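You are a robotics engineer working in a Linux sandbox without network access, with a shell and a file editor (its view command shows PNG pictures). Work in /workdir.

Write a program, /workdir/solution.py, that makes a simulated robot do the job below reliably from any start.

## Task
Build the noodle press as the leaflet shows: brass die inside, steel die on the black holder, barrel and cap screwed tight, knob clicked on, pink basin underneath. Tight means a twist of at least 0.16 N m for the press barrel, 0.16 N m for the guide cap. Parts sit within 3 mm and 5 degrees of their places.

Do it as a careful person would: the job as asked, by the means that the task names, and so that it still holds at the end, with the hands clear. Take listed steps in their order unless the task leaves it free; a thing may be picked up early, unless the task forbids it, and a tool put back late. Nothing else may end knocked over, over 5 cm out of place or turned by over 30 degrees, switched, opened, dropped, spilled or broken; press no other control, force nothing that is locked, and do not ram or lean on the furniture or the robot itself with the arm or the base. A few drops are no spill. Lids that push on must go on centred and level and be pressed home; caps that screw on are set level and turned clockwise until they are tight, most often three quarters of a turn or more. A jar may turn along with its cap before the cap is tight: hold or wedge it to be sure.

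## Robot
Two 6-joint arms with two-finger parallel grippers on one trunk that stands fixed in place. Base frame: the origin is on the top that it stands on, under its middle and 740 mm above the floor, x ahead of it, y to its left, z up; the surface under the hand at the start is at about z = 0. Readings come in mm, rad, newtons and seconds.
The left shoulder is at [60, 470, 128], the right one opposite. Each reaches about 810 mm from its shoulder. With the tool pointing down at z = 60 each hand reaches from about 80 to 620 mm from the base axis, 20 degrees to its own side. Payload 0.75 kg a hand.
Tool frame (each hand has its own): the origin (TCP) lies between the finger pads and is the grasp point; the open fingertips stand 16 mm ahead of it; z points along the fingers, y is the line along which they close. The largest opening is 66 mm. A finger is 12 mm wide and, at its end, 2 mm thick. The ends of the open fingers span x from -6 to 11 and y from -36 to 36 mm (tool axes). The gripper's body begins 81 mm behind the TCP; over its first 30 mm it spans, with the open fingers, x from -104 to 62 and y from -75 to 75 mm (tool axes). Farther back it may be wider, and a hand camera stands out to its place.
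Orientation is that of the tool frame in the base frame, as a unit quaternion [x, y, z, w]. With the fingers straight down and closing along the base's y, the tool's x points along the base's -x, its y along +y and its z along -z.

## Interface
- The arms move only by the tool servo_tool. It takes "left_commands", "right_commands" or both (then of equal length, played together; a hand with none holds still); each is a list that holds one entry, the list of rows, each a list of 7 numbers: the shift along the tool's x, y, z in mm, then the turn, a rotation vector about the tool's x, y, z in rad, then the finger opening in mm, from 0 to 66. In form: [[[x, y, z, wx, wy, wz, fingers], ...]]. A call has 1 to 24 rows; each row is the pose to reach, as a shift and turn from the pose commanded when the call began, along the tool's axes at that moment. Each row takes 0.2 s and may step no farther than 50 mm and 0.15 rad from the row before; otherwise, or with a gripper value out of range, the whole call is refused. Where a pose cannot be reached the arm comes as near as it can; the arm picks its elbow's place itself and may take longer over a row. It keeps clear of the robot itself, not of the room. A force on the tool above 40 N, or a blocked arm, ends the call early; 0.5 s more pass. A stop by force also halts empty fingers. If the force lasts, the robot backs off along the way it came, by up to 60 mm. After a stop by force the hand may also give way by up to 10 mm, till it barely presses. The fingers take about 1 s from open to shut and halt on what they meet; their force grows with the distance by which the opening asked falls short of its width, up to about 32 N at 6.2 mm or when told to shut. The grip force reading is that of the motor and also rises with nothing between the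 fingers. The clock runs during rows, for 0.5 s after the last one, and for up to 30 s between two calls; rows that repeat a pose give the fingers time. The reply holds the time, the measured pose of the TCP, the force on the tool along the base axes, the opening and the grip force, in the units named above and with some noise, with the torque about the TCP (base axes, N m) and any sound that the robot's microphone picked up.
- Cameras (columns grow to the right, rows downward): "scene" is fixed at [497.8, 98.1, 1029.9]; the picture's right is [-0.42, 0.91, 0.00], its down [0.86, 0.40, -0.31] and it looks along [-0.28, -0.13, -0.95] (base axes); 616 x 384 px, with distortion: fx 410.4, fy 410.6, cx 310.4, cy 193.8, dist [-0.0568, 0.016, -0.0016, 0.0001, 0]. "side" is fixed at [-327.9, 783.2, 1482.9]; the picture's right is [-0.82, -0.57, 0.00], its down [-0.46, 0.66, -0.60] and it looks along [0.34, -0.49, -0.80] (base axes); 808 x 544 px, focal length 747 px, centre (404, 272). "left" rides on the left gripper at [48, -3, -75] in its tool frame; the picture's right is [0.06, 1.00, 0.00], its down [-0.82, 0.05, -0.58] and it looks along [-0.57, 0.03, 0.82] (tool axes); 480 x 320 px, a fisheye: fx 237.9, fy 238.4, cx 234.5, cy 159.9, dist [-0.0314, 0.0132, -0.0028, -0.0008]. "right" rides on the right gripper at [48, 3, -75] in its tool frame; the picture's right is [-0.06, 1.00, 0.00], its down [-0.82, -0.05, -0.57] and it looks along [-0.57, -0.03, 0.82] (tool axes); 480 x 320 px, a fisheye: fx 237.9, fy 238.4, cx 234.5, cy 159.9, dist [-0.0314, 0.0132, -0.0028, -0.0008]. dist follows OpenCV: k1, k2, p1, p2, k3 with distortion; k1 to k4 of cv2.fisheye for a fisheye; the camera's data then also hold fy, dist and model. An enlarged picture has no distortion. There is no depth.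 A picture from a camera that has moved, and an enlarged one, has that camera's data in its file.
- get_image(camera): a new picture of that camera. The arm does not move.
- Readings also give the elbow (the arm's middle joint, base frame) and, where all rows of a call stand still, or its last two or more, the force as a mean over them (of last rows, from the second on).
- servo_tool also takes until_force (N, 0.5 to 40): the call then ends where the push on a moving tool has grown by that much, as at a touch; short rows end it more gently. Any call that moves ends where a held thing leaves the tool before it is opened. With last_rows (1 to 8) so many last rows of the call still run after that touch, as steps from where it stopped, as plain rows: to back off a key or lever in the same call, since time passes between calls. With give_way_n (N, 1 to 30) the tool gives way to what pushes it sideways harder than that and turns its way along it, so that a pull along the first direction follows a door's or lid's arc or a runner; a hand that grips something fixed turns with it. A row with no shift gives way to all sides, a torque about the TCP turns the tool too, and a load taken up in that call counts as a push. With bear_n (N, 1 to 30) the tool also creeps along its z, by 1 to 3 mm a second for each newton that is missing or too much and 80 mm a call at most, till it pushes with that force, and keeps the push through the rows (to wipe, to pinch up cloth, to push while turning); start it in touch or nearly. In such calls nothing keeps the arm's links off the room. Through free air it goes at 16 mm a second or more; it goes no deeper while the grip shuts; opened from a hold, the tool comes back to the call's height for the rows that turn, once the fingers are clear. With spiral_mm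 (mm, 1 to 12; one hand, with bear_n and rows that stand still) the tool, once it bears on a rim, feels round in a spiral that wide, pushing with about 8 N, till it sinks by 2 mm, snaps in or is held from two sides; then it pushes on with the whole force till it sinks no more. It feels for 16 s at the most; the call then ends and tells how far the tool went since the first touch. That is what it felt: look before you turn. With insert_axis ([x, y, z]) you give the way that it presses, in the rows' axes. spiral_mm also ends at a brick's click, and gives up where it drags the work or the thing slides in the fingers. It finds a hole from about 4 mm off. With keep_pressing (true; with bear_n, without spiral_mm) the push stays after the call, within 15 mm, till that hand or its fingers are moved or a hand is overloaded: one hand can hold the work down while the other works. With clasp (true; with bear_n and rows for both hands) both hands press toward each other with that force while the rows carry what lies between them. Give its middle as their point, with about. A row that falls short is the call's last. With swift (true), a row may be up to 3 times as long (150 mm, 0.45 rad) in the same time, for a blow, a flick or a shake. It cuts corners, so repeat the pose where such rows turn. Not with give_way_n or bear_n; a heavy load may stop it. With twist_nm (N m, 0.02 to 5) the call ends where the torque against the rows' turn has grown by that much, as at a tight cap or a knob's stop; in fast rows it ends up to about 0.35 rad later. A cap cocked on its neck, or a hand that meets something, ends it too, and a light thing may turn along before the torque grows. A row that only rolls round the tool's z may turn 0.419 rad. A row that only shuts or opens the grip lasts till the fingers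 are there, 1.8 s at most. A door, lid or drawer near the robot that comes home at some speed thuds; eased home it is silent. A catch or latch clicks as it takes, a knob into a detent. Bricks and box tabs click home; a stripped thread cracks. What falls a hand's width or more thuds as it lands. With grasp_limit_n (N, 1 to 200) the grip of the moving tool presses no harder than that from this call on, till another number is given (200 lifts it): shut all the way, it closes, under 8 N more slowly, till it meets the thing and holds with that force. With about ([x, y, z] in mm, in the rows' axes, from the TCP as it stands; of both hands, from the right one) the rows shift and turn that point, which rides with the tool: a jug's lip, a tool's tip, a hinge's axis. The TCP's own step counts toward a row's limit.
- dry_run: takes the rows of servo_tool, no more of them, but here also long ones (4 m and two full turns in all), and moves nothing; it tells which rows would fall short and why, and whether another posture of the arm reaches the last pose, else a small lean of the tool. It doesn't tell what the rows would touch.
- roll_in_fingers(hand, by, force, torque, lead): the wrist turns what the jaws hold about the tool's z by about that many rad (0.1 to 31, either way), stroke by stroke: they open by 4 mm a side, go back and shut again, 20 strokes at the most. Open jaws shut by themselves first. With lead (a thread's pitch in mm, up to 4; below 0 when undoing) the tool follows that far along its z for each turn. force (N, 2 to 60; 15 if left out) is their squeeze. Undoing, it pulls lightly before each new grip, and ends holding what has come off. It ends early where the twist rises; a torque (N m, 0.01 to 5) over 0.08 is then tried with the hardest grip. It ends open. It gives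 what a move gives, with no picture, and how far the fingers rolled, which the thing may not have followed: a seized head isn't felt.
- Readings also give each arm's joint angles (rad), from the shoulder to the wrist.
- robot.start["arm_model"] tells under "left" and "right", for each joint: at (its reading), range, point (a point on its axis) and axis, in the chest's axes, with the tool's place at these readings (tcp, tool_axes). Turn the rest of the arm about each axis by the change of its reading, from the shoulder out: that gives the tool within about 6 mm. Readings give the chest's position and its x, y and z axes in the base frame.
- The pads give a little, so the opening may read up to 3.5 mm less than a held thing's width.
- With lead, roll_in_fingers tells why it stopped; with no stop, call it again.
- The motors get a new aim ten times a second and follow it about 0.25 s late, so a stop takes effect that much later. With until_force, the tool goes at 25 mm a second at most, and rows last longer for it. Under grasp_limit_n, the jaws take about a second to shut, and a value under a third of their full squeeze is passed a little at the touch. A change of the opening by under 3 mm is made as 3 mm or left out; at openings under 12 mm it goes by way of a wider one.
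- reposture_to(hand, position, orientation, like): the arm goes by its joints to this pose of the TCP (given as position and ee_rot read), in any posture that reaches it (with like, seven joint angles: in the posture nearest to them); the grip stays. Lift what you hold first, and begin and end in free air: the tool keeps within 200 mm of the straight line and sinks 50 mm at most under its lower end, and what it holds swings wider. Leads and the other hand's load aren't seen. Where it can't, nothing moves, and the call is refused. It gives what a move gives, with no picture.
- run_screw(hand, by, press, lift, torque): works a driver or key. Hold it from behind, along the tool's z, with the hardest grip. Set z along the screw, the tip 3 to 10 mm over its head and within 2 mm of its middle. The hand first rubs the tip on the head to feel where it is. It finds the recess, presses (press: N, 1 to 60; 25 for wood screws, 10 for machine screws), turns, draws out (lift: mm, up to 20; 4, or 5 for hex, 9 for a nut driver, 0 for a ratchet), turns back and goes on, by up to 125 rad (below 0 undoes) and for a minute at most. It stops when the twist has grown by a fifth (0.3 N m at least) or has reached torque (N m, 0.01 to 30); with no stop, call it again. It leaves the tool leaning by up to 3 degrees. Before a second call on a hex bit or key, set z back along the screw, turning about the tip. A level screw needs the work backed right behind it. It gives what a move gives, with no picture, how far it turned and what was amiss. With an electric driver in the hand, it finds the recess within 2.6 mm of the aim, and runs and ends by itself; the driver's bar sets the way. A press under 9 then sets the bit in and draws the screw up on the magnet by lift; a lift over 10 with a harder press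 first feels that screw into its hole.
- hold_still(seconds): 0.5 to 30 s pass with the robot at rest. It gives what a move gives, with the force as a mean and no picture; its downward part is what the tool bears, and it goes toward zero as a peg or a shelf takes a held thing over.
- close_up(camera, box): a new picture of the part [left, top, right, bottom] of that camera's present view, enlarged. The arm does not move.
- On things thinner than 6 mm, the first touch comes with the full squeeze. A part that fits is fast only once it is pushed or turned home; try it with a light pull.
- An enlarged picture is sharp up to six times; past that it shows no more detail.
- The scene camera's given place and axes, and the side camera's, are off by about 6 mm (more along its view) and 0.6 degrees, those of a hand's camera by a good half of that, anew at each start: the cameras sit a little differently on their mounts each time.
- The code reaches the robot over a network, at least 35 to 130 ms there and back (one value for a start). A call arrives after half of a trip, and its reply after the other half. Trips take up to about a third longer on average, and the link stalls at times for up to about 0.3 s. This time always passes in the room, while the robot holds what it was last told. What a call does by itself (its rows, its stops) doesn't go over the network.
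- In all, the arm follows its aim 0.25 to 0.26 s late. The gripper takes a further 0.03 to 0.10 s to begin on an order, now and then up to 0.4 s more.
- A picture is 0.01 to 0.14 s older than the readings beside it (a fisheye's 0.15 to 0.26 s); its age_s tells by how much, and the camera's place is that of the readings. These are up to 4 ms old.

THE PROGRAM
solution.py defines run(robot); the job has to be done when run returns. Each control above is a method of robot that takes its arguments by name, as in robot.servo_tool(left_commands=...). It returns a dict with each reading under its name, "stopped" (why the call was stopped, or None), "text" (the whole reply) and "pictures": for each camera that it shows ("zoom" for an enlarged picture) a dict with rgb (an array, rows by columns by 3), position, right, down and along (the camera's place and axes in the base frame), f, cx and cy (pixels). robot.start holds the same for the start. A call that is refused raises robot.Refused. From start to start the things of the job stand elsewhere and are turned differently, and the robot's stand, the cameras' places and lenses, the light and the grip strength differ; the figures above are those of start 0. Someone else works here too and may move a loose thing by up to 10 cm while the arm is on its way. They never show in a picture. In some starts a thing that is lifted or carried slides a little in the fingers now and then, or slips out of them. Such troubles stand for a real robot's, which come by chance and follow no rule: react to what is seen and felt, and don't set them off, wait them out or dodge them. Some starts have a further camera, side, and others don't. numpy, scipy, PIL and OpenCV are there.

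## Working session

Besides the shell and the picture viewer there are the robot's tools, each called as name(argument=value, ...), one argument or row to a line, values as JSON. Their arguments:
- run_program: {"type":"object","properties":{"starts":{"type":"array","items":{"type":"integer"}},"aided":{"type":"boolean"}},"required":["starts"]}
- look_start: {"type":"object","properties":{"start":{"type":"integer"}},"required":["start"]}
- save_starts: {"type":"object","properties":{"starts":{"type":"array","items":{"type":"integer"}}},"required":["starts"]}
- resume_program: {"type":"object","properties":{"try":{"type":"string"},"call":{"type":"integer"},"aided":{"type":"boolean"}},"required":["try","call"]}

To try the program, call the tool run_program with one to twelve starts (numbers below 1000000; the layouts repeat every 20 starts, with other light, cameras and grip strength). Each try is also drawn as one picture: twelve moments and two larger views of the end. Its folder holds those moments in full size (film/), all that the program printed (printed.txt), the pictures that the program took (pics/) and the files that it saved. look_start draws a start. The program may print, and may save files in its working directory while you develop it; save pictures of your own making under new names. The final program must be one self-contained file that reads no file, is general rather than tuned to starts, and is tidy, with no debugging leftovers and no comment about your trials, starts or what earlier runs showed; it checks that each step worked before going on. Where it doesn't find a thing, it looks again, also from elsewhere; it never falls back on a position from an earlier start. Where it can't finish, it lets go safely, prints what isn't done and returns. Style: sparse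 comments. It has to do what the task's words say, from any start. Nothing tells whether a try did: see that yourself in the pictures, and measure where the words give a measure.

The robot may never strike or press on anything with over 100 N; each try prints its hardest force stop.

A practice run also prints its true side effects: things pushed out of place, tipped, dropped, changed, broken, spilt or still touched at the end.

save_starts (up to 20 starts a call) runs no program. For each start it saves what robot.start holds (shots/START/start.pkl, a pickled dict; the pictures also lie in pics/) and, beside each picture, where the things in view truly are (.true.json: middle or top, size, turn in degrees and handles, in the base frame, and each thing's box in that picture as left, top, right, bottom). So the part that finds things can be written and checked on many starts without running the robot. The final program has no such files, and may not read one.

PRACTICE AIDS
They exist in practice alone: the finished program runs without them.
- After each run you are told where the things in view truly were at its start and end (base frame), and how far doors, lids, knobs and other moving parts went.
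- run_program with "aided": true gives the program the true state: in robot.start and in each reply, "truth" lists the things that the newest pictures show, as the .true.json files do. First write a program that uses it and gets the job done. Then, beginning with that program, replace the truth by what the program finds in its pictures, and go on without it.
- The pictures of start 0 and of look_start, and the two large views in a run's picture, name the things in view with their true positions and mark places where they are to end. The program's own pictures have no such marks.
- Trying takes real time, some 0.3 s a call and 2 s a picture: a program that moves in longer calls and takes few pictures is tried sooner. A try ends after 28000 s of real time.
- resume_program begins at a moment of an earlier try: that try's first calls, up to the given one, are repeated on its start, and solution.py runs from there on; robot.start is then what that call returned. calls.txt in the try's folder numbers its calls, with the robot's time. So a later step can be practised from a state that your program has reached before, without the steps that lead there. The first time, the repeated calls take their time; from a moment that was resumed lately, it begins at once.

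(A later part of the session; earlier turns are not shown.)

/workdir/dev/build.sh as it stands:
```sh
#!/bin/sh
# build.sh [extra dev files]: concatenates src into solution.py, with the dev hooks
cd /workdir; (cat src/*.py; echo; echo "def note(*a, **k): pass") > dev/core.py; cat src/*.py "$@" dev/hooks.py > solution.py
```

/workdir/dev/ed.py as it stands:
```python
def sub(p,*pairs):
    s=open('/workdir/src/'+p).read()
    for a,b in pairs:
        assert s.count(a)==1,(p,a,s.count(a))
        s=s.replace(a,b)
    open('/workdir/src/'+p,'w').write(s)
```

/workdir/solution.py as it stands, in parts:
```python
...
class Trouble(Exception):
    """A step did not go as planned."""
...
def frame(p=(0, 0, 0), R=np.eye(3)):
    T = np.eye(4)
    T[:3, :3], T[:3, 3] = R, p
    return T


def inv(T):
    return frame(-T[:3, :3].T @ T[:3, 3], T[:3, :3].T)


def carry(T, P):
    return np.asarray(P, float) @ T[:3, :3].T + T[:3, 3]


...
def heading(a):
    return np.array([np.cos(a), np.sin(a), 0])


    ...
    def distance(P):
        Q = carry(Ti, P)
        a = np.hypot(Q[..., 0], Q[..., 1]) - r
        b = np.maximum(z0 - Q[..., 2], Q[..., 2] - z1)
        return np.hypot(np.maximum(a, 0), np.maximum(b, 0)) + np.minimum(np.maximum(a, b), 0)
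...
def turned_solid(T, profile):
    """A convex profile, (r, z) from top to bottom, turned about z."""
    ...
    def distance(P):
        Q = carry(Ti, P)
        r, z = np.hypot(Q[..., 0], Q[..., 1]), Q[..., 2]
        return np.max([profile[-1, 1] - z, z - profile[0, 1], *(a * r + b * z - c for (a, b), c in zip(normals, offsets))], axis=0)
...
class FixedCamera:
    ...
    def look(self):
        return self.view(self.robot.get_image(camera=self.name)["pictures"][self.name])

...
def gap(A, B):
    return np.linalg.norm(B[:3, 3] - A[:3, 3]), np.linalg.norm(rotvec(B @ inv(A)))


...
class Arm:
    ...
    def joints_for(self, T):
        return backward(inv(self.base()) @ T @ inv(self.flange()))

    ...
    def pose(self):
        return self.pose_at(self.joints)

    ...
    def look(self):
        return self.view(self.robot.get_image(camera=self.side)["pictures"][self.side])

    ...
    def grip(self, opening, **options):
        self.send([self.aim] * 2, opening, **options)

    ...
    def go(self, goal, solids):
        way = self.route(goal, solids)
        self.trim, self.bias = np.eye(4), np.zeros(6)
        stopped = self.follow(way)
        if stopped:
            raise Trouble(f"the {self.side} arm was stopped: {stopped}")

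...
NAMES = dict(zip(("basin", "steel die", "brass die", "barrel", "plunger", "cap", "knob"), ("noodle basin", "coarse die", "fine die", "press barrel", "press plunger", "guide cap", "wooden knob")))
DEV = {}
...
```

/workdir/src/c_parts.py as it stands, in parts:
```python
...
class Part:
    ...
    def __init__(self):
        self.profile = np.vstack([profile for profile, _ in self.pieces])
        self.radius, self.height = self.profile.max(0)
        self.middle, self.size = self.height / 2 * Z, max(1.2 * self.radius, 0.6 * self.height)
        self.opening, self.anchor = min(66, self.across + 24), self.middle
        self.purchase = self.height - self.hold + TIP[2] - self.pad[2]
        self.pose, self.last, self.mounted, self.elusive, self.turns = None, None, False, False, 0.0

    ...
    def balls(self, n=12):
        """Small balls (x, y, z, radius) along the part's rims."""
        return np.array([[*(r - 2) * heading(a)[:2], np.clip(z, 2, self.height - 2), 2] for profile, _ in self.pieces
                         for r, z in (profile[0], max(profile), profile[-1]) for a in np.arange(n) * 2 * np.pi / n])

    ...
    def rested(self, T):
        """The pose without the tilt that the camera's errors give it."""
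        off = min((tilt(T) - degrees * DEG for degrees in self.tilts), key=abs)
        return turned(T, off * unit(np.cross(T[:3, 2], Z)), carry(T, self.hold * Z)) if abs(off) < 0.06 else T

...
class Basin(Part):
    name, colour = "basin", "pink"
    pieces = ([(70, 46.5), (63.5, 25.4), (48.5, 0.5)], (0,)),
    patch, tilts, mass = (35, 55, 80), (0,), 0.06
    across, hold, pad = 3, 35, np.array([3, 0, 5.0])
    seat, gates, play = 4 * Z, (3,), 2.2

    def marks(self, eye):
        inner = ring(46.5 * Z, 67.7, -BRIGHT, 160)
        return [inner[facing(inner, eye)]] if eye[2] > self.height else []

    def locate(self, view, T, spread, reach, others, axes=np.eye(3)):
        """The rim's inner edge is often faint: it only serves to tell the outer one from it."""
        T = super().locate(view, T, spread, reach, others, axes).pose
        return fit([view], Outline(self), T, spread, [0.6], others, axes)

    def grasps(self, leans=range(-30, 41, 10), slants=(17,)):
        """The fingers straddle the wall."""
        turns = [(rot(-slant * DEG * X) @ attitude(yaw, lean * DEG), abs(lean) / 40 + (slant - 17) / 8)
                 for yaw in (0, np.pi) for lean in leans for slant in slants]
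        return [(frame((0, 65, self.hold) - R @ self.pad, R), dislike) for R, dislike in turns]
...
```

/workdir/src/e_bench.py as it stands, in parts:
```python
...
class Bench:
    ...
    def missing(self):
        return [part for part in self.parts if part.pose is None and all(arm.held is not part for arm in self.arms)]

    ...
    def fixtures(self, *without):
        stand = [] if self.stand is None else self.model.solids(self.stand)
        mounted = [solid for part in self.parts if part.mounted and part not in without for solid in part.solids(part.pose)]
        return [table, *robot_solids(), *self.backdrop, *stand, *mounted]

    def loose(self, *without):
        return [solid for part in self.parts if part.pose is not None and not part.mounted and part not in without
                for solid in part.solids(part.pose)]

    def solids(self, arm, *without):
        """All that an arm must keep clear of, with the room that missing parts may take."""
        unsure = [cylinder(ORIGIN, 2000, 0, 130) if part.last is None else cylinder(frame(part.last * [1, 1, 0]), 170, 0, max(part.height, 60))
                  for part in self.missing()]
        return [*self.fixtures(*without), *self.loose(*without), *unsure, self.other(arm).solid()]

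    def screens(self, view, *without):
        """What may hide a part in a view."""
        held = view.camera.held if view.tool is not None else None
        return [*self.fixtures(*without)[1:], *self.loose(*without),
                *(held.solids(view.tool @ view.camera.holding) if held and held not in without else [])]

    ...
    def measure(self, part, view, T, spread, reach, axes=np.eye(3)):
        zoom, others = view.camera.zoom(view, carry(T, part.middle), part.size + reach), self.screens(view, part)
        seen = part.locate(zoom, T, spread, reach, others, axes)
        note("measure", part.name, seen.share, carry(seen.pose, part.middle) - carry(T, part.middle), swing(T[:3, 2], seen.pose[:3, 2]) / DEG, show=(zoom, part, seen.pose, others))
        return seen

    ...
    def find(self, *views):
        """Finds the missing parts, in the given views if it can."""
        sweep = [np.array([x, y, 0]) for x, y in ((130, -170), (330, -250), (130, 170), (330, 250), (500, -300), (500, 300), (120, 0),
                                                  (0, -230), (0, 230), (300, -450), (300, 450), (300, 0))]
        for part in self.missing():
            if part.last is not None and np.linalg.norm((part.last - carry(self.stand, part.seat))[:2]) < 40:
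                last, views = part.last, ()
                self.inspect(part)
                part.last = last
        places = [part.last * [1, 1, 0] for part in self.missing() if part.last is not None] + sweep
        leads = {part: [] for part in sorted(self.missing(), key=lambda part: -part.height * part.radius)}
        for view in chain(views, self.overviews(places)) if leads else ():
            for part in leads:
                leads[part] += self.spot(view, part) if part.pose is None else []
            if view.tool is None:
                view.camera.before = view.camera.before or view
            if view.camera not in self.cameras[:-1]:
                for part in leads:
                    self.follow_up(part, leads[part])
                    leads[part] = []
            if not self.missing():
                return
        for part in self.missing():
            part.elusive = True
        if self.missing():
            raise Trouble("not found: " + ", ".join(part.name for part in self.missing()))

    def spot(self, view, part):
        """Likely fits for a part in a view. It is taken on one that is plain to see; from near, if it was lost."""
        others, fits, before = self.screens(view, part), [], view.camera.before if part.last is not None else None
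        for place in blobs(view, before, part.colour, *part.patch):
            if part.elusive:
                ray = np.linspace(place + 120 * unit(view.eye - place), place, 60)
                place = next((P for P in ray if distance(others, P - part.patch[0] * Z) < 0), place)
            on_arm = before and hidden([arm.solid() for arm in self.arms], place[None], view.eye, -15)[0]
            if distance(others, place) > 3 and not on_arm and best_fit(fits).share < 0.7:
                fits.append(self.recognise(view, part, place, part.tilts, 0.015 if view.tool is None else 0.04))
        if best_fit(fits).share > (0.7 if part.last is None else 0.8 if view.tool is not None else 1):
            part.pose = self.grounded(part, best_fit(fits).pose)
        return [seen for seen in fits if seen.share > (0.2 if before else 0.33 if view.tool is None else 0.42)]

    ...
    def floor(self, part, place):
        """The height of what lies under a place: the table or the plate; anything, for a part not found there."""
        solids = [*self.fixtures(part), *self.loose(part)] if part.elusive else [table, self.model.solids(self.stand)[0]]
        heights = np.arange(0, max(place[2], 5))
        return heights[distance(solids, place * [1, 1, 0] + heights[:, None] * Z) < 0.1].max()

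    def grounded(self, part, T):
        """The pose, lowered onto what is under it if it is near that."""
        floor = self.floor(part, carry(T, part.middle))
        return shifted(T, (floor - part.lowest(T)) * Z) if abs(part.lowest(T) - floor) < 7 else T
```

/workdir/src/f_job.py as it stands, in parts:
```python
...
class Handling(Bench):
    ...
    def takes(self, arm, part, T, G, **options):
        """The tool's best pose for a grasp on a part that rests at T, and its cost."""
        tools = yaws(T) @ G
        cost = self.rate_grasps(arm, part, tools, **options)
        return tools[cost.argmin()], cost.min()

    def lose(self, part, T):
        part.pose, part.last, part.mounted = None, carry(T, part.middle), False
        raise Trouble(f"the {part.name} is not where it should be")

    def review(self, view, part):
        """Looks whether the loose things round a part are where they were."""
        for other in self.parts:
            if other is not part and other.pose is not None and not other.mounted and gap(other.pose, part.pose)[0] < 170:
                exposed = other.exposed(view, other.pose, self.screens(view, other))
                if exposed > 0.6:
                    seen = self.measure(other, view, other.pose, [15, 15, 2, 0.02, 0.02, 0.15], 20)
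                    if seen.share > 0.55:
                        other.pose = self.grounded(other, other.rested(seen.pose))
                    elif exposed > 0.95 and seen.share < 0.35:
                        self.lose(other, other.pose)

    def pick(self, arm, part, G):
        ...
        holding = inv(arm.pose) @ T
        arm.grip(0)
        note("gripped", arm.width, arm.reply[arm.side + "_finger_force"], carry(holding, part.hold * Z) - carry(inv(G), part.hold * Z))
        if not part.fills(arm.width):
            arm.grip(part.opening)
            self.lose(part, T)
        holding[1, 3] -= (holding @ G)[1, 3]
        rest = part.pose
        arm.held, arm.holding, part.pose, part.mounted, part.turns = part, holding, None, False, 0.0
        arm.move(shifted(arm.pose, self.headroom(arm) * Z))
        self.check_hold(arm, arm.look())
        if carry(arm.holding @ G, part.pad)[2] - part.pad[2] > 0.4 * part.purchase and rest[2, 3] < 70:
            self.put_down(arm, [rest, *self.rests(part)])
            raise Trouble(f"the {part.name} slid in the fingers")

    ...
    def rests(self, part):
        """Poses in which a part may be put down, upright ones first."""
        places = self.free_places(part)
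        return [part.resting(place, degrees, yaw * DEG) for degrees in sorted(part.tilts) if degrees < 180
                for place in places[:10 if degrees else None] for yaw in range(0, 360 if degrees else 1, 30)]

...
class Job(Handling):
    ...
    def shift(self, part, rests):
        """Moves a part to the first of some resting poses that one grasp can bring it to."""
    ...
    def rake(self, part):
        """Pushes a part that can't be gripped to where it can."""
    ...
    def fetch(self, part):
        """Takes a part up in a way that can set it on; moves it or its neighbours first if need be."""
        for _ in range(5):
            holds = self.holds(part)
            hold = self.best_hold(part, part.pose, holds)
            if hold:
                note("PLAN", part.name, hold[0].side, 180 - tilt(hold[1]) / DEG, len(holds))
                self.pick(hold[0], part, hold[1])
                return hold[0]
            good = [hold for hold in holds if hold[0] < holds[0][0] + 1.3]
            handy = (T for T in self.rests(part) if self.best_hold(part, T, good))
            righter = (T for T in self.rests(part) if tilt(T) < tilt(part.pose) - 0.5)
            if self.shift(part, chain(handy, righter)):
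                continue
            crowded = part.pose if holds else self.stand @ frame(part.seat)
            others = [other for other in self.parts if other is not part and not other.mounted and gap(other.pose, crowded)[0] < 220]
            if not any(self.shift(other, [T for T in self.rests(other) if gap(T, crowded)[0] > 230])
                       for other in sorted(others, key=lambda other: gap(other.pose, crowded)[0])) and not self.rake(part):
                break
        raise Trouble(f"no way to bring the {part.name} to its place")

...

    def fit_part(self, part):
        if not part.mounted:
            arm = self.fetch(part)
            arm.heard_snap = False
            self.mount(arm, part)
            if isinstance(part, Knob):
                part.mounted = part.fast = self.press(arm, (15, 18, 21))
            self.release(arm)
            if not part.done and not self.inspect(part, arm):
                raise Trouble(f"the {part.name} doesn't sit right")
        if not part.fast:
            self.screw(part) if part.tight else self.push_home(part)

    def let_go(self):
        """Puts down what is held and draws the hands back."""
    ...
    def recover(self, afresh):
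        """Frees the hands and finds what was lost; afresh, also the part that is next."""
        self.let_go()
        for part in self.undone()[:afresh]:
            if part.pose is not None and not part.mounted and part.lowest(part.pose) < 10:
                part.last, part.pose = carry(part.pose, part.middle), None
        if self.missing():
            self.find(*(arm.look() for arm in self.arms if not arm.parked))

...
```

```bash
cd /workdir && cat src/b_view.py
```

```text
# ---------------------------------------------------------------- pictures

def camera_frame(pic):
    return frame(pic["position"], Rotation.from_matrix(np.array([pic["right"], pic["down"], pic["along"]]).T).as_matrix())


class View:
    """A picture with its camera's pose; a hand's picture also has the tool's pose and the fingers."""

    def __init__(self, pic, T=None, tool=None, fingers=()):
        self.pic, self.rgb, self.tool, self.fingers = pic, pic["rgb"], tool, list(fingers)
        self.T = camera_frame(pic) if T is None else T
        self.size = np.array(self.rgb.shape[1::-1])
        log = np.log(self.rgb.astype(np.float32) + 12)
        self.tones = np.dstack([log.mean(2), log[..., 0] - log[..., 1], log[..., 1] - log[..., 2]])

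    @property
    def eye(self):
        return self.T[:3, 3]

    def project(self, P):
        pic = self.pic
        x, y, z = np.moveaxis(carry(inv(self.T), P), -1, 0)
        if pic.get("model") == "fisheye":
            r = np.hypot(x, y) + 1e-9
            t = np.minimum(np.arctan2(r, z), 1.6)
            k = t * np.polyval([*pic["dist"][::-1], 1], t * t) / r
            x, y = x * k, y * k
        else:
            x, y = np.clip(x / np.maximum(z, 1), -9, 9), np.clip(y / np.maximum(z, 1), -9, 9)
            if pic.get("model") == "radial":
                k1, k2, p1, p2, k3 = pic["dist"]
                r2 = np.minimum(x * x + y * y, 2)
                k = np.polyval([k3, k2, k1, 1], r2)
                x, y = (x * k + 2 * p1 * x * y + p2 * (r2 + 2 * x * x),
                        y * k + 2 * p2 * x * y + p1 * (r2 + 2 * y * y))
        return np.stack([pic["f"] * x + pic["cx"], pic.get("fy", pic["f"]) * y + pic["cy"]], -1) - 0.5

    def inside(self, uv, border=3):
        (w, h), u, v = self.size / 2, uv[..., 0] + 0.5, uv[..., 1] + 0.5
        ok = (np.abs(u - w) < w - border) & (np.abs(v - h) < h - border)
        return ok & (np.hypot(u - w, v - h) < 0.97 * w - border) if self.pic.get("model") == "fisheye" else ok

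    def scale(self, P):
        """Pixels per mm at a point."""
        across = unit(np.cross(P - self.eye, self.T[:3, 1]))
        return float(np.linalg.norm(self.project(P + across) - self.project(P)))

    def sample(self, uv, image=None):
        uv = uv.astype(np.float32)
        image = self.tones if image is None else image
        return cv2.remap(image, uv[..., 0], uv[..., 1], cv2.INTER_LINEAR, borderMode=cv2.BORDER_REPLICATE)


def close_up(robot, camera, view, P, half):
    middle = np.clip(view.project(P), half, view.size - half)
    return robot.close_up(camera=camera, box=[*map(float, middle - half), *map(float, middle + half)])["pictures"]["zoom"]


class FixedCamera:
    def __init__(self, robot, name):
        self.robot, self.name, self.correction, self.before = robot, name, np.eye(4), None

    def view(self, pic):
        view = View(pic, self.correction @ camera_frame(pic))
        view.camera = self
        return view

    def look(self):
        return self.view(self.robot.get_image(camera=self.name)["pictures"][self.name])

    def zoom(self, view, P, radius):
        half = np.clip(radius * view.scale(P), view.size[1] / 12, view.size[1] / 2)
        return self.view(close_up(self.robot, self.name, view, P, half * view.size / view.size[1]))


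# Colours as the red and warm tones by which they differ from the table's wood.
COLOURS = {"wood": (0, 0), "brass": (0.04, 0.42), "steel": (-0.17, -0.3), "walnut": (0.14, -0.08), "pink": (0.19, -0.3), "red": (0.62, -0.3)}


def table_grid(x, y, z, step):
    a, b = np.meshgrid(np.arange(*x, step), np.arange(*y, step), indexing="ij")
    return np.stack([a, b, np.full(a.shape, z)], -1).astype(float)


def colour_share(view, P, colour):
    """How much each of the points shows a colour."""
    uv = view.project(table_grid((-60, 560), (-560, 560), 0, 10))
    tones = view.sample(uv)[view.inside(uv)]
    if len(tones) < 20:
        return np.zeros(P.shape[:-1])
    tones = tones[tones[:, 2] > np.percentile(tones[:, 2], 80) - 0.15]
    uv = view.project(P)
    tones = view.sample(uv) - np.median(tones, axis=0)
    likely = {name: np.exp(-np.hypot((tones[..., 1] - red) / 0.03, (tones[..., 2] - warm) / 0.06)) for name, (red, warm) in COLOURS.items()}
    return likely[colour] / (sum(likely.values()) + 1e-30) * np.clip((tones[..., 0] + 1.3) / 0.4, 0, 1) * view.inside(uv)


def peaks(score, least, apart, most):
    tops = np.argwhere((score == cv2.dilate(score, np.ones((2 * apart + 1,) * 2))) & (score > least))
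    found = []
    for top in sorted(tops, key=lambda top: -score[tuple(top)]):
        if all(np.abs(top - other).max() > apart for other in found):
            found.append(tuple(top))
    return found[:most]


def change(view, before, P):
    """How much each of the points looks different from an earlier view."""
    difference = cv2.GaussianBlur(view.tones - before.tones, (0, 0), 0.8)
    difference = np.linalg.norm(difference - np.median(difference, axis=(0, 1)), axis=2)
    return np.clip(view.sample(view.project(P), cv2.dilate(difference, np.ones((3, 3)))) / 0.1 - 0.7, 0, 1)


def blobs(view, before, colour, z, inner, outer, step=3):
    """Places at a height where a patch of a colour lies, wider than the inner and narrower than the outer
    radius. With an earlier view, a new patch of another colour counts too: bare steel mirrors the table."""
    P = table_grid((-130, 720), (-570, 600), z, step)
    share = colour_share(view, P, colour)
    if before:
        share = np.maximum(change(view, before, P) * (0.5 + 0.5 * share), 0.35 * share)
    r = np.hypot(*np.mgrid[-40:41, -40:41]) * step
    disc, rim = r <= inner, (r > outer) & (r < outer + 9)
    score = cv2.filter2D(share.astype(np.float32), -1, disc / disc.sum() - rim / rim.sum())
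    return [P[i] for i in peaks(score, 0.15 if before else 0.22, int(outer / step * 0.7), 14 if before else 6)]


# An edge model is an array of rows: point, tangent, outward direction, and the weights of the three
# tones (bright, red, warm) that are higher inside. With no weights any contrast counts.
ANY = np.zeros(3)
BRIGHT, RED, WARM = np.eye(3)


def edge_rows(P, tangent, out, tone):
    return np.hstack([P, *(np.broadcast_to(a, P.shape) for a in (tangent, out, tone))])


def ring(centre, r, tone=ANY, n=60):
    a = (np.arange(n) + 0.5) * 2 * np.pi / n
    out = np.stack([np.cos(a), np.sin(a), 0 * a], 1)
    return edge_rows(np.asarray(centre) + r * out, np.cross(Z, out), out, tone)


def line(a, b, out, tone=ANY, step=6):
    a, b = np.array(a, float), np.array(b, float)
    n = max(1, int(np.linalg.norm(b - a) / step))
    return edge_rows(a + (np.arange(n)[:, None] + 0.5) / n * (b - a), unit(b - a), np.array(out, float), tone)


def facing(E, eye):
    return ((eye - E[:, :3]) * E[:, 6:9]).sum(1) > 0


def lathe(profile, eye, creases=(), tone=ANY, centre=(0, 0, 0), step=2.2):
    """The outline of a convex turned shape, (r, z) from top to bottom, and the listed creases."""
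    eye = eye - centre
    profile = np.array(profile, float)
    d = np.diff(profile, axis=0)
    normals = np.vstack([[0, 1], unit(np.stack([-d[:, 1], d[:, 0]], 1)), [0, -1]])
    n = int(np.clip(2 * np.pi * profile[:, 0].max() / step, 16, 110))
    parts = []
    for i, (r, z) in enumerate(profile):
        E = ring((0, 0, z), r, tone, n)
        sight = eye - E[:, :3]
        sight = np.stack([(sight * E[:, 6:9]).sum(1), sight[:, 2]], 1)
        above, below = sight @ normals[i] > 0, sight @ normals[i + 1] > 0
        mean = normals[i] + normals[i + 1]
        E[:, 6:9] = E[:, 6:9] * mean[0] + Z * mean[1]
        E[above & below, 9:] = 0
        parts.append(E[(above != below) | (above & below & (i in creases))])
    far, bearing = np.hypot(*eye[:2]) + 1e-6, np.arctan2(eye[1], eye[0])
    for (r0, z0), (r1, z1), (nr, nz) in zip(profile, profile[1:], normals[1:]):
        c = (r0 - nz / max(nr, 1e-6) * (eye[2] - z0)) / far
        if abs(c) < 1 and np.hypot(r1 - r0, z1 - z0) > step:
            for side in (1, -1):
                u = heading(bearing + side * np.arccos(c))
                parts.append(line(u * r0 + Z * z0, u * r1 + Z * z1, u * nr + Z * nz, tone, step))
    E = np.vstack(parts)
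    E[:, :3] += centre
    return E


def image_edges(view, E, T):
    P = carry(T, E[:, :3])
    uv = view.project(P)
    along = unit(view.project(P + 0.2 * E[:, 3:6] @ T[:3, :3].T) - uv)
    normal = along[:, ::-1] * [1, -1]
    outward = ((view.project(P + 0.2 * E[:, 6:9] @ T[:3, :3].T) - uv) * normal).sum(1)
    return P, uv, along, normal * np.where(outward < 0, -1, 1)[:, None]


def contrast(drop, tone):
    return np.where(tone.any(-1), np.einsum("...k,...k", drop, tone), np.sqrt(np.einsum("...k,...k", drop, drop)))


def seek_edges(view, E, T, reach):
    """For each model point the four best edges along its normal: their offsets and strengths."""
    P, uv, along, normal = image_edges(view, E, T)
    s = np.arange(-reach - 3, reach + 3.01, 0.5)
    grid = uv[:, None] + s[:, None] * normal[:, None]
    tones = sum(view.sample(grid + k * along[:, None]) for k in (-2, -1, 0, 1, 2)) / 5
    score = contrast(-2 * gaussian_filter1d(tones, 1.8, axis=1, order=1), E[:, None, 9:])
    a, b, c = score[:, :-2], score[:, 1:-1], score[:, 2:]
    s = s[1:-1]
    peak = (b >= a) & (b > c) & (b > 0.012) & (np.abs(s) <= reach)
    k = np.arange(len(E))[:, None], np.argsort(-b * peak * np.exp(-(s / reach) ** 2), axis=1)[:, :4]
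    offset = s[k[1]] + 0.25 * (a[k] - c[k]) / np.minimum(a[k] - 2 * b[k] + c[k], -1e-9)
    strength = peak[k] * np.tanh(b[k] / 0.04)
    strength *= (b[k] / (b[k].max(1, keepdims=True) + 1e-9)).clip(0, 1) ** 0.3
    return P, uv, normal, np.where(peak[k], offset, 0), strength


def visible_edges(view, model, T, others):
    eye = carry(inv(T), view.eye)
    E = model.edges(eye)
    P = carry(T, E[:, :3])
    foreshortened = np.linalg.norm(np.cross(unit(E[:, :3] - eye), E[:, 3:6]), axis=1) < np.arange(len(E)) * 0.618 % 1
    keep = view.inside(view.project(P)) & ~foreshortened
    keep[keep] = ~hidden(model.solids(T), P[keep], view.eye, -0.7)
    keep[keep] = ~hidden([*others, *view.fingers], P[keep], view.eye, 0.8)
    return E[keep]


def slide(view, model, T, others, reach):
    """Shifts a model across the line of sight, by up to reach mm, to where its edges match best."""
    E = visible_edges(view, model, T, others)
    if len(E) < 12:
        return T, 0.0
    E = E[::len(E) // 120 + 1]
    P, uv, _, normal = image_edges(view, E, T)
    middle = P.mean(0)
    pixels = reach * view.scale(middle)
    step = max(1.0, pixels / 16)
    soft = cv2.GaussianBlur(view.tones, (0, 0), 0.8 * step)
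    a = np.arange(-pixels, pixels + 0.01, step)
    shifts = np.stack(np.meshgrid(a, a), -1).reshape(-1, 2)
    at = uv + shifts[:, None]
    drop = view.sample(at - step * normal, soft) - view.sample(at + step * normal, soft)
    score = (np.tanh(contrast(drop, E[:, 9:]) / 0.2) * view.inside(at)).mean(1)
    best = (score - 0.03 * (shifts ** 2).sum(1) / pixels ** 2).argmax()
    sight = unit(middle - view.eye)
    across = unit(np.cross(view.T[:3, 1], sight))
    plane = np.array([across, np.cross(sight, across)])
    J = view.project(middle + plane) - view.project(middle)
    return shifted(T, np.linalg.solve(J.T, shifts[best]) @ plane), float(score[best])


def consensus(J, offsets, strength, soft, off, spread, draws):
    """The small motion that the most edges agree on, from random draws of edges, and its information."""
    prior = np.diag(spread ** -2.0)
    J, offsets, n = J / soft[:, None], offsets / soft[:, None], np.arange(len(J))

    def gains(x, widen=1.0):
        return strength / (1 + ((offsets - (x @ J.T)[..., None]) / widen) ** 2) ** 2

    def merit(x):
        return gains(x).max(-1).sum(-1) - (((x + off) / spread) ** 2).sum(-1)

    starts = np.zeros((1, 6))
    if draws and strength.any():
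        random = np.random.default_rng(0)
        chance = strength.max(1) * (((J @ np.linalg.inv(J.T @ J + prior)) * J).sum(1) + 3 / len(J))
        i = random.choice(len(J), (draws, 7), p=chance / chance.sum())
        k = (strength[i] * random.random((draws, 7, 4))).argmax(-1)
        Jt = np.swapaxes(J[i], 1, 2)
        x = np.linalg.solve(Jt @ J[i] + prior, Jt @ offsets[i, k][..., None] - (prior @ off)[:, None])[..., 0]
        starts = np.vstack([starts, x[np.argsort(-merit(x))[:8]]])
    results = []
    for x in starts:
        for widen in (2, 1.4, 1, 1, 1):
            gain = gains(x, widen)
            k = gain.argmax(1)
            Jw = 0.25 * J.T * gain[n, k]
            x = np.linalg.solve(Jw @ J + prior, Jw @ offsets[n, k] - prior @ off)
        results.append((x, Jw @ J))
    return max(results, key=lambda result: merit(result[0]))


class Fit(NamedTuple):
    pose: np.ndarray
    share: float
    information: np.ndarray

    def doubted(self, by):
        return self._replace(share=self.share - by)


def fit(views, model, T, spread, reaches, others=(), axes=np.eye(3), prior=None):
    """Fits a model's edges to pictures, seeking within each reach (mm) in turn. spread (mm, rad, along
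    axes) tells how far it may lie from the prior. share is the part of the edges that match, those that
    fall on one another counted once."""
    prior = T if prior is None else prior
    for reach in reaches:
        pivot, found = carry(T, model.middle), []
        for view in views:
            E = visible_edges(view, model, T, others)
            if len(E) >= 4:
                scale = view.scale(carry(T, E[:, :3].mean(0)))
                pixels = max(2.0, reach * scale)
                P, uv, normal, offsets, strength = seek_edges(view, E, T, pixels)
                G = np.stack([((view.project(P + 0.1 * e) - uv) * normal).sum(1) * 10 for e in np.eye(3)], 1)
                found.append((np.hstack([G @ axes, np.cross(P - pivot, G) @ axes]), offsets, strength,
                              np.full(len(E), max(0.6, pixels / 5)), np.full(len(E), max(0.9, 0.3 * scale)), uv))
        if sum(len(part[0]) for part in found) < 20:
            return Fit(T, 0.0, np.zeros((6, 6)))
        J, offsets, strength, soft, near, uv = map(np.concatenate, zip(*found))
        off = np.r_[(pivot - carry(prior, model.middle)) @ axes, rotvec(T @ inv(prior)) @ axes]
        x, information = consensus(J, offsets, strength, soft, off, np.array(spread, float), 500 * (reach > 1.6))
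        T = shifted(turned(T, axes @ x[3:], pivot), axes @ x[:3])
    matches = (np.sqrt(strength) * (np.abs(offsets - (J @ x)[:, None]) < near[:, None])).max(1)
    return Fit(T, float(np.average(matches, weights=1 / (cdist(uv, uv) < 1.6 * near).sum(1))), information)
```

```bash
cd /workdir && cat > /tmp/e.py <<'E'
import sys; sys.path.insert(0,'dev')
from ed import sub
sub('c_parts.py',("self.pose, self.last, self.mounted, self.elusive, self.turns = None, None, False, False, 0.0","self.pose, self.last, self.mounted, self.vain_searches, self.turns = None, None, False, 0, 0.0"),
("""    seat, gates, play = 4 * Z, (3,), 2.2
""","""    seat, gates, play = 4 * Z, (3,), 2.2
    searched = False

    def solids(self, T):
        \"\"\"Its inside is out of bounds, unless a part is sought there.\"\"\"
        outer, inner = turned_solid(T, self.profile), turned_solid(T, [(69.5, 200), (69.5, 46.5), (63, 25.4), (49, 2)])
        return [(lambda P: np.maximum(outer(P), -inner(P))) if self.searched else outer]
"""))
sub('e_bench.py',("""                  for part in self.missing()]
        return [*self.fixtures(*without), *self.loose(*without), *unsure""","""                  for part in self.missing() if part.vain_searches < 2]
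        return [*self.fixtures(*without), *self.loose(*without), *unsure"""),
("            part.elusive = True\n","            part.vain_searches += 1\n"),
("            if part.elusive:\n","            if part.vain_searches:\n"),
("if part.elusive else [table","if part.vain_searches else [table"))
sub('f_job.py',("part.pose, part.mounted, part.turns = part, holding, None, False, 0.0","part.pose, part.mounted, part.vain_searches, part.turns = part, holding, None, False, 0, 0.0"),
("""            others = [other for other in self.parts if other is not part and not other.mounted and gap(other.pose, crowded)[0] < 220]
            if not any(self.shift(other, [T for T in self.rests(other) if gap(T, crowded)[0] > 230])
                       for other in sorted(others, key=lambda other: gap(other.pose, crowded)[0])) and not self.rake(part):
                break
""","""            moved = (self.shift(other, [T for T in self.rests(other) if gap(T, crowded)[0] > 230]) for other in self.near(crowded, 220, part))
            if not any(moved) and not self.rake(part):
                break
"""),
("""        for other in self.parts:
            if other is not part and other.pose is not None and not other.mounted and gap(other.pose, part.pose)[0] < 170:
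                exposed = other.exposed(view, other.pose, self.screens(view, other))
                if exposed > 0.6:
                    seen = self.measure(other, view, other.pose, [15, 15, 2, 0.02, 0.02, 0.15], 20)
                    if seen.share > 0.55:
                        other.pose = self.grounded(other, other.rested(seen.pose))
                    elif exposed > 0.95 and seen.share < 0.35:
                        self.lose(other, other.pose)
""","""        for other in self.near(part.pose, 170, part):
            exposed = other.exposed(view, other.pose, self.screens(view, other))
            if exposed > 0.6:
                seen = self.measure(other, view, other.pose, [15, 15, 2, 0.02, 0.02, 0.15], 20)
                if seen.share > 0.55:
                    other.pose = self.grounded(other, other.rested(seen.pose))
                elif exposed > 0.95 and seen.share < 0.35:
                    self.lose(other, other.pose)
"""),
("""    def review(self, view, part):
""","""    def near(self, T, far, *without):
        \"\"\"The loose parts round a pose, the nearest first.\"\"\"
        parts = [part for part in self.parts if part.pose is not None and not part.mounted and part not in without]
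        return sorted((part for part in parts if gap(part.pose, T)[0] < far), key=lambda part: gap(part.pose, T)[0])

    def review(self, view, part):
"""),
("""    def fit_part(self, part):
        if not part.mounted:
""","""    def empty(self, basin):
        for part in self.near(basin.pose, 65, basin):
            if not self.shift(part, self.rests(part)):
                raise Trouble(f"no way to take the {part.name} out of the basin")
        basin.searched = False

    def fit_part(self, part):
        if isinstance(part, Basin):
            self.empty(part)
        if not part.mounted:
"""),
("""        if self.missing():
            self.find(*(arm.look() for arm in self.arms if not arm.parked))
""","""        basin = self.parts[0]
        for part in self.missing():
            if basin.mounted and part.vain_searches > 1 and part.last is not None and np.hypot(*(part.last - basin.pose[:3, 3])[:2]) < 200:
                self.fetch(basin)
                self.let_go()
                basin.searched, part.last = True, basin.pose[:3, 3]
        if self.missing():
            self.find(*(arm.look() for arm in self.arms if not arm.parked))
"""),
('''"""Frees the hands and finds what was lost; afresh, also the part that is next."""''','''"""Frees the hands and finds what was lost, in the end in the basin; afresh, also the part that is next."""'''))
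E
python /tmp/e.py && cat > dev/x15.py <<'E'

# dev only: drops parts over the basin's opening
_mount = Job.mount
def _spill(self, arm, part):
    r = np.random.default_rng(int(DEV["robot"].start["pictures"]["scene"]["rgb"].sum()) + len(part.name))
    if part.name in SPILL and not getattr(part, "spoilt", False):
        part.spoilt = True
        for _ in range(30):
            place = self.stand[:3, 3] + r.uniform(52, 66) * heading(r.uniform(1.3, 5.0))
            T = frame(place + (r.uniform(100, 125) if part.seat[2] < 100 else r.uniform(190, 215)) * Z)
            if distance(self.fixtures(), carry(T, part.balls()[:, :3])).min() < 6: continue
            tool, cost = self.takes(arm, part, T, inv(arm.holding), spare=0)
            if np.isfinite(cost):
                arm.go(arm.joints_for(tool), self.solids(arm))
                arm.held = None; arm.grip(66); DEV["robot"].hold_still(seconds=2)
                part.last, part.pose = carry(T, part.middle), None
                for cam in ("scene", arm.side):
                    t = [t for t in DEV["robot"].get_image(camera=cam).get("truth", []) if t["name"] == NAMES[part.name]]
                    if t: print("fell", (np.array(t[0]["centre"]) - self.stand[:3, 3]).round(), t[0]["tilt"]); break
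                raise Trouble(f"spilt {part.name}")
    _mount(self, arm, part)
Job.mount = _spill
SPILL = ("steel die", "brass die", "cap", "knob")
E
sh dev/build.sh dev/x15.py; python -m pyflakes solution.py; grep -n elusive src/*
```

```text
python3.13: No module named pyflakes
```

run_program(
  starts=[328,330,333,339],
  aided=true,
)

```text
start 328: the program ran to its end; ended at 1011 s after 735 calls; force stops 0; side effects: none; picture: runs/053_start328/film.png
truly, at the start (base frame, mm): noodle basin middle [174.0, 69.0, 24.0], turned 169.0 degrees; fine die middle [236.0, -198.0, 8.0], turned 80.0 degrees; coarse die middle [402.0, -275.0, 8.0], turned -23.0 degrees; press plunger middle [511.0, -259.0, 63.0], turned -11.0 degrees; press barrel middle [387.0, 205.0, 27.0], turned 139.0 degrees; guide cap middle [389.0, -184.0, 11.0], turned 20.0 degrees; wooden knob middle [620.0, -215.0, 18.0], turned 138.0 degrees; leaflet middle [625.0, 109.0, 133.0], turned -88.0 degrees
truly, at the end (base frame, mm): noodle basin middle [367.0, 10.0, 28.0], turned 176.0 degrees; fine die middle [236.0, -198.0, 8.0], turned 80.0 degrees; coarse die middle [377.0, 32.0, 17.0], turned 38.0 degrees; press plunger middle [511.0, -259.0, 63.0], turned -11.0 degrees; press barrel middle [213.0, 259.0, 43.0], turned 29.0 degrees; guide cap middle [235.0, -318.0, 11.0], turned 20.0 degrees; wooden knob middle [620.0, -215.0, 18.0], turned 138.0 degrees
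107 the steel die is not where it should be
fell [-2. 23. 17.] 0
148 spilt steel die
283 the steel die is not where it should be
373 the steel die is not where it should be
520 not found: steel die
676 no way to bring the steel die to its place
727 no way to bring the steel die to its place
730 no way to bring the steel die to its place
733 no way to bring the steel die to its place
736 no way to bring the steel die to its place
Stopped: no way to bring the steel die to its place
Not done: steel die, brass die, barrel, plunger, cap, knob

start 330: the program ran to its end; ended at 1140 s after 831 calls; force stops 0; side effects: none; picture: runs/053_start330/film.png
truly, at the start (base frame, mm): noodle basin middle [103.0, 213.0, 24.0], turned -13.0 degrees; fine die middle [254.0, -162.0, 8.0], turned -7.0 degrees; coarse die middle [362.0, -215.0, 8.0], turned -155.0 degrees; press plunger middle [329.0, -297.0, 63.0], turned 49.0 degrees; press barrel middle [302.0, 331.0, 27.0], turned -160.0 degrees; guide cap middle [173.0, -222.0, 11.0], turned 142.0 degrees; wooden knob middle [227.0, -350.0, 18.0], turned 125.0 degrees; leaflet middle [481.0, 60.0, 133.0], turned -90.0 degrees
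truly, at the end (base frame, mm): noodle basin middle [217.0, 61.0, 28.0], turned 7.0 degrees; fine die middle [254.0, -162.0, 8.0], turned -7.0 degrees; coarse die middle [224.0, 43.0, 17.0], turned -166.0 degrees; press plunger middle [329.0, -297.0, 63.0], turned 49.0 degrees; press barrel middle [302.0, 331.0, 27.0], turned -160.0 degrees; guide cap middle [173.0, -222.0, 11.0], turned 142.0 degrees; wooden knob middle [227.0, -350.0, 18.0], turned 125.0 degrees
fell [ 11. -21.  17.] 180
135 spilt steel die
286 the steel die is not where it should be
364 the steel die is not where it should be
438 the steel die is not where it should be
519 the steel die is not where it should be
596 the steel die is not where it should be
670 the steel die is not where it should be
749 the steel die is not where it should be
830 the steel die is not where it should be
Stopped: the steel die is not where it should be
Not done: steel die, brass die, barrel, plunger, cap, knob

start 333: the program ran to its end; ended at 2850 s after 1802 calls; force stops 0; side effects: none; picture: runs/053_start333/film.png
truly, at the start (base frame, mm): noodle basin middle [207.0, 296.0, 24.0], turned 96.0 degrees; fine die middle [206.0, -297.0, 8.0], turned -12.0 degrees; coarse die middle [255.0, -146.0, 8.0], turned -9.0 degrees; press plunger middle [336.0, -145.0, 63.0], turned -116.0 degrees; press barrel middle [377.0, 286.0, 27.0], turned -173.0 degrees; guide cap middle [485.0, -289.0, 11.0], turned 138.0 degrees; wooden knob middle [310.0, -262.0, 18.0], turned 44.0 degrees; leaflet middle [568.0, 41.0, 133.0], turned -94.0 degrees
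truly, at the end (base frame, mm): noodle basin middle [317.0, 59.0, 28.0], turned 97.0 degrees; fine die middle [206.0, -297.0, 8.0], turned -12.0 degrees; coarse die middle [324.0, 32.0, 17.0], turned 52.0 degrees; press plunger middle [76.0, 225.0, 63.0], turned 173.0 degrees; press barrel middle [377.0, 286.0, 27.0], turned -173.0 degrees; guide cap middle [485.0, -289.0, 11.0], turned 138.0 degrees; wooden knob middle [320.0, -315.0, 18.0], turned 34.0 degrees
69 the basin is not where it should be
fell [ -1. -30.  17.] 0
140 spilt steel die
260 the steel die is not where it should be
282 the steel die is not where it should be
376 the steel die is not where it should be
711 no way to bring the steel die to its place
1056 no way to bring the steel die to its place
1193 the steel die is not where it should be
1562 no way to bring the steel die to its place
1801 the steel die is not where it should be
Stopped: the steel die is not where it should be
Not done: steel die, brass die, barrel, plunger, cap, knob

start 339: the program ran to its end; ended at 1479 s after 974 calls; force stops 4, the hardest at 49 N; side effects: none; picture: runs/053_start339/film.png
truly, at the start (base frame, mm): noodle basin middle [222.0, 179.0, 24.0], turned 13.0 degrees; fine die middle [415.0, -243.0, 8.0], turned -147.0 degrees; coarse die middle [290.0, -287.0, 8.0], turned 138.0 degrees; press plunger middle [511.0, -353.0, 63.0], turned 85.0 degrees; press barrel middle [465.0, 286.0, 27.0], turned -76.0 degrees; guide cap middle [304.0, -191.0, 11.0], turned 124.0 degrees; wooden knob middle [346.0, -391.0, 18.0], turned -2.0 degrees; leaflet middle [561.0, -5.0, 133.0], turned -89.0 degrees
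truly, at the end (base frame, mm): noodle basin middle [319.0, 11.0, 28.0], turned 28.0 degrees; fine die middle [415.0, -243.0, 8.0], turned -147.0 degrees; coarse die middle [310.0, 12.0, 17.0], turned -60.0 degrees; press plunger middle [46.0, -152.0, 14.0], turned 95.0 degrees; press barrel middle [465.0, 286.0, 27.0], turned -76.0 degrees; guide cap middle [234.0, 263.0, 11.0], turned 33.0 degrees; wooden knob middle [346.0, -391.0, 18.0], turned -2.0 degrees
fell [-22.   9.  17.] 180
144 spilt steel die
299 not found: steel die
433 the steel die is not seen in the fingers
457 the steel die is not where it should be
592 no way to bring the steel die to its place
838 no way to bring the steel die to its place
925 the right arm was stopped: stopped in row 4 (right hand): the force on the tool passed its limit at 40 N (the readings are from after the stop); the commanded pose is now the measured one
937 the right arm was stopped: stopped in row 4 (right hand): the force on the tool passed its limit at 48 N (the readings are from after the stop); the commanded pose is now the measured one
949 the right arm was stopped: stopped in row 4 (right hand): the force on the tool passed its limit at 45 N (the readings are from after the stop); the commanded pose is now the measured one
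961 the right arm was stopped: stopped in row 3 (right hand): the force on the tool passed its limit at 49 N (the readings are from after the stop); the commanded pose is now the measured one
Stopped: the right arm was stopped: stopped in row 3 (right hand): the force on the tool passed its limit at 49 N (the readings are from after the stop); the commanded pose is now the measured one
Not done: steel die, brass die, barrel, plunger, cap, knob
```

```bash
cd /workdir && for r in 328 330 333 339; do echo == $r; grep -E "^[0-9]+ (stand|PLAN|SHIFT|RAKE|TROUBLE|recognise steel die [0-9]+ 0\.(5[6-9]|[6-9]))" runs/053_start$r/log.txt | awk '$1>130 || $2=="stand"' | cut -c1-100 | head -28; done
```

```text
== 328
34 stand [371.82   8.96   0.  ]
146 TROUBLE spilt steel die
219 recognise steel die 66 0.63 [ 310.88 -104.41   27.79] #327
228 PLAN basin right 17.00 32
278 PLAN steel die right 40.00 23
281 TROUBLE the steel die is not where it should be
323 recognise steel die 90 0.58 [ 389.39 -113.68   23.5 ] #492
356 recognise steel die 90 0.56 [ 322.84 -124.49   24.99] #570
359 recognise steel die 66 0.63 [ 311.11 -108.4    27.34] #578
368 PLAN steel die right 40.00 23
371 TROUBLE the steel die is not where it should be
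417 recognise steel die 90 0.60 [ 389.67 -112.47   23.61] #737
447 recognise steel die 90 0.60 [ 323.03 -123.92   24.42] #803
452 recognise steel die 66 0.59 [ 310.45 -108.62   27.32] #819
473 recognise steel die 90 0.57 [  59.23 -124.02   20.27] #868
473 recognise steel die 90 0.56 [  57.77 -119.32   20.67] #869
518 TROUBLE not found: steel die
554 recognise steel die 90 0.56 [428.68 -40.85  69.32] #1094
554 recognise steel die 112 0.59 [439.86 -30.66  71.02] #1100
554 recognise steel die 112 0.59 [436.03 -32.32  71.  ] #1101
623 recognise steel die 112 0.56 [527.37   5.3   21.17] #1309
628 recognise steel die 90 0.67 [482.32  -9.77  20.51] #1317
631 SHIFT barrel left [220. 260.   0.] 0.00
653 SHIFT cap right [ 240. -320.    0.] 0.00
674 TROUBLE no way to bring the steel die to its place
716 recognise steel die 90 0.58 [431.98 -33.45  69.87] #1457
716 recognise steel die 66 0.59 [444.62 -25.78  69.28] #1460
725 TROUBLE no way to bring the steel die to its place
== 330
39 stand [213.2   60.82   0.  ]
133 TROUBLE spilt steel die
158 recognise steel die 90 0.66 [432.57 380.3   20.78] #170
194 recognise steel die 90 0.56 [154.93 -63.46  26.91] #267
197 recognise steel die 90 0.67 [157.77 -60.99  30.15] #269
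197 recognise steel die 90 0.62 [157.66 -60.42  29.33] #273
206 PLAN basin left 42.90 19
281 PLAN steel die right 55.00 31
284 TROUBLE the steel die is not where it should be
350 recognise steel die 90 0.60 [157.79 -60.46  29.29] #507
350 recognise steel die 90 0.57 [157.8  -60.2   28.84] #511
359 PLAN steel die right 55.00 31
362 TROUBLE the steel die is not where it should be
391 recognise steel die 90 0.57 [413.73 386.86  21.03] #626
392 recognise steel die 180 0.56 [479.97 345.5    7.49] #628
393 recognise steel die 90 0.57 [430.2  380.55  20.78] #633
424 recognise steel die 90 0.64 [157.41 -61.    30.27] #715
424 recognise steel die 90 0.64 [157.4  -60.8   29.94] #718
433 PLAN steel die right 50.00 31
436 TROUBLE the steel die is not where it should be
505 recognise steel die 90 0.65 [156.96 -61.08  30.38] #937
505 recognise steel die 90 0.65 [156.95 -60.87  30.07] #940
514 PLAN steel die right 50.00 31
517 TROUBLE the steel die is not where it should be
582 recognise steel die 90 0.62 [157.55 -60.82  29.41] #1142
582 recognise steel die 90 0.65 [157.53 -60.64  29.14] #1146
591 PLAN steel die right 55.00 31
594 TROUBLE the steel die is not where it should be
== 333
37 stand [321.45  56.34   0.  ]
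138 TROUBLE spilt steel die
150 recognise steel die 90 0.59 [270.53 -46.94  24.99] #126
159 recognise steel die 90 0.60 [258.59 -52.2   26.22] #152
166 PLAN basin right 17.00 29
227 SHIFT plunger left [ 80. 220.   0.] 0.00
252 PLAN steel die right 40.00 28
258 TROUBLE the steel die is not where it should be
270 recognise steel die 66 0.64 [259.11 -63.71  27.91] #234
277 PLAN steel die right 45.00 28
280 TROUBLE the steel die is not where it should be
332 recognise steel die 90 0.66 [223.64 -79.5   20.22] #390
361 recognise steel die 0 0.72 [350.79 -60.82   8.63] #473
371 PLAN steel die right 10.00 28
374 TROUBLE the steel die is not where it should be
419 recognise steel die 90 0.79 [225.03 -77.25  24.4 ] #613
429 SHIFT knob right [ 320. -320.    0.] 0.00
449 RAKE steel die right [-0.87  0.5   0.  ] [244.08 -88.25  10.  ] 25.00
508 recognise steel die 90 0.82 [225.23 -77.73  24.86] #792
511 recognise steel die 66 0.56 [255.2  -58.26  23.9 ] #801
511 recognise steel die 112 0.56 [253.63 -61.61  28.02] #803
515 RAKE steel die right [-0.87  0.5   0.  ] [244.28 -88.73  10.  ] 25.00
574 recognise steel die 90 0.74 [225.36 -79.14  26.47] #975
577 recognise steel die 112 0.56 [253.78 -62.33  28.7 ] #985
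581 RAKE steel die right [-0.87  0.5   0.  ] [244.41 -90.14  10.  ] 25.00
640 recognise steel die 90 0.82 [225.18 -77.65  24.81] #1152
640 RAKE steel die right [-0.87  0.5   0.  ] [244.23 -88.65  10.  ] 25.00
702 recognise steel die 90 0.80 [224.84 -77.06  24.52] #1308
== 339
38 stand [321.08   4.73   0.  ]
142 TROUBLE spilt steel die
165 recognise steel die 90 0.58 [611.37 415.44  20.94] #168
172 recognise steel die 66 0.56 [ 259.83 -106.3    27.45] #193
192 recognise steel die 0 0.77 [ 513.69 -355.05    5.22] #255
234 recognise steel die 180 0.64 [ 353.39 -105.88   13.53] #358
239 recognise steel die 180 0.56 [ 354.42 -105.12   13.76] #369
239 recognise steel die 180 0.56 [ 354.45 -104.21   12.68] #371
287 recognise steel die 90 0.58 [225.13  80.41  25.58] #474
297 TROUBLE not found: steel die
354 recognise steel die 0 0.80 [ 513.8  -354.62    5.44] #679
357 PLAN basin left 17.00 31
411 PLAN steel die right 30.00 23
431 TROUBLE the steel die is not seen in the fingers
452 PLAN steel die right 10.00 23
455 TROUBLE the steel die is not where it should be
471 recognise steel die 90 0.68 [ 166.51 -233.16   22.72] #758
471 recognise steel die 90 0.66 [ 166.49 -233.19   22.69] #761
471 recognise steel die 90 0.63 [ 166.79 -233.27   22.82] #762
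471 recognise steel die 43 0.56 [ 147.25 -225.76   10.9 ] #764
471 recognise steel die 66 0.63 [ 167.27 -234.16   22.54] #765
475 SHIFT cap left [240. 260.   0.] 0.00
499 RAKE steel die right [0. 1. 0.] [ 166.51 -269.16    7.5 ] 25.00
523 recognise steel die 90 0.56 [ 151.25 -202.56   22.15] #815
523 recognise steel die 90 0.71 [ 152.26 -203.37   22.12] #818
523 RAKE steel die right [0. 1. 0.] [ 152.26 -233.37    7.5 ] 25.00
534 recognise steel die 90 0.60 [ 149.47 -148.17   21.51] #831
535 recognise steel die 90 0.56 [191.3   49.33  19.04] #834
```

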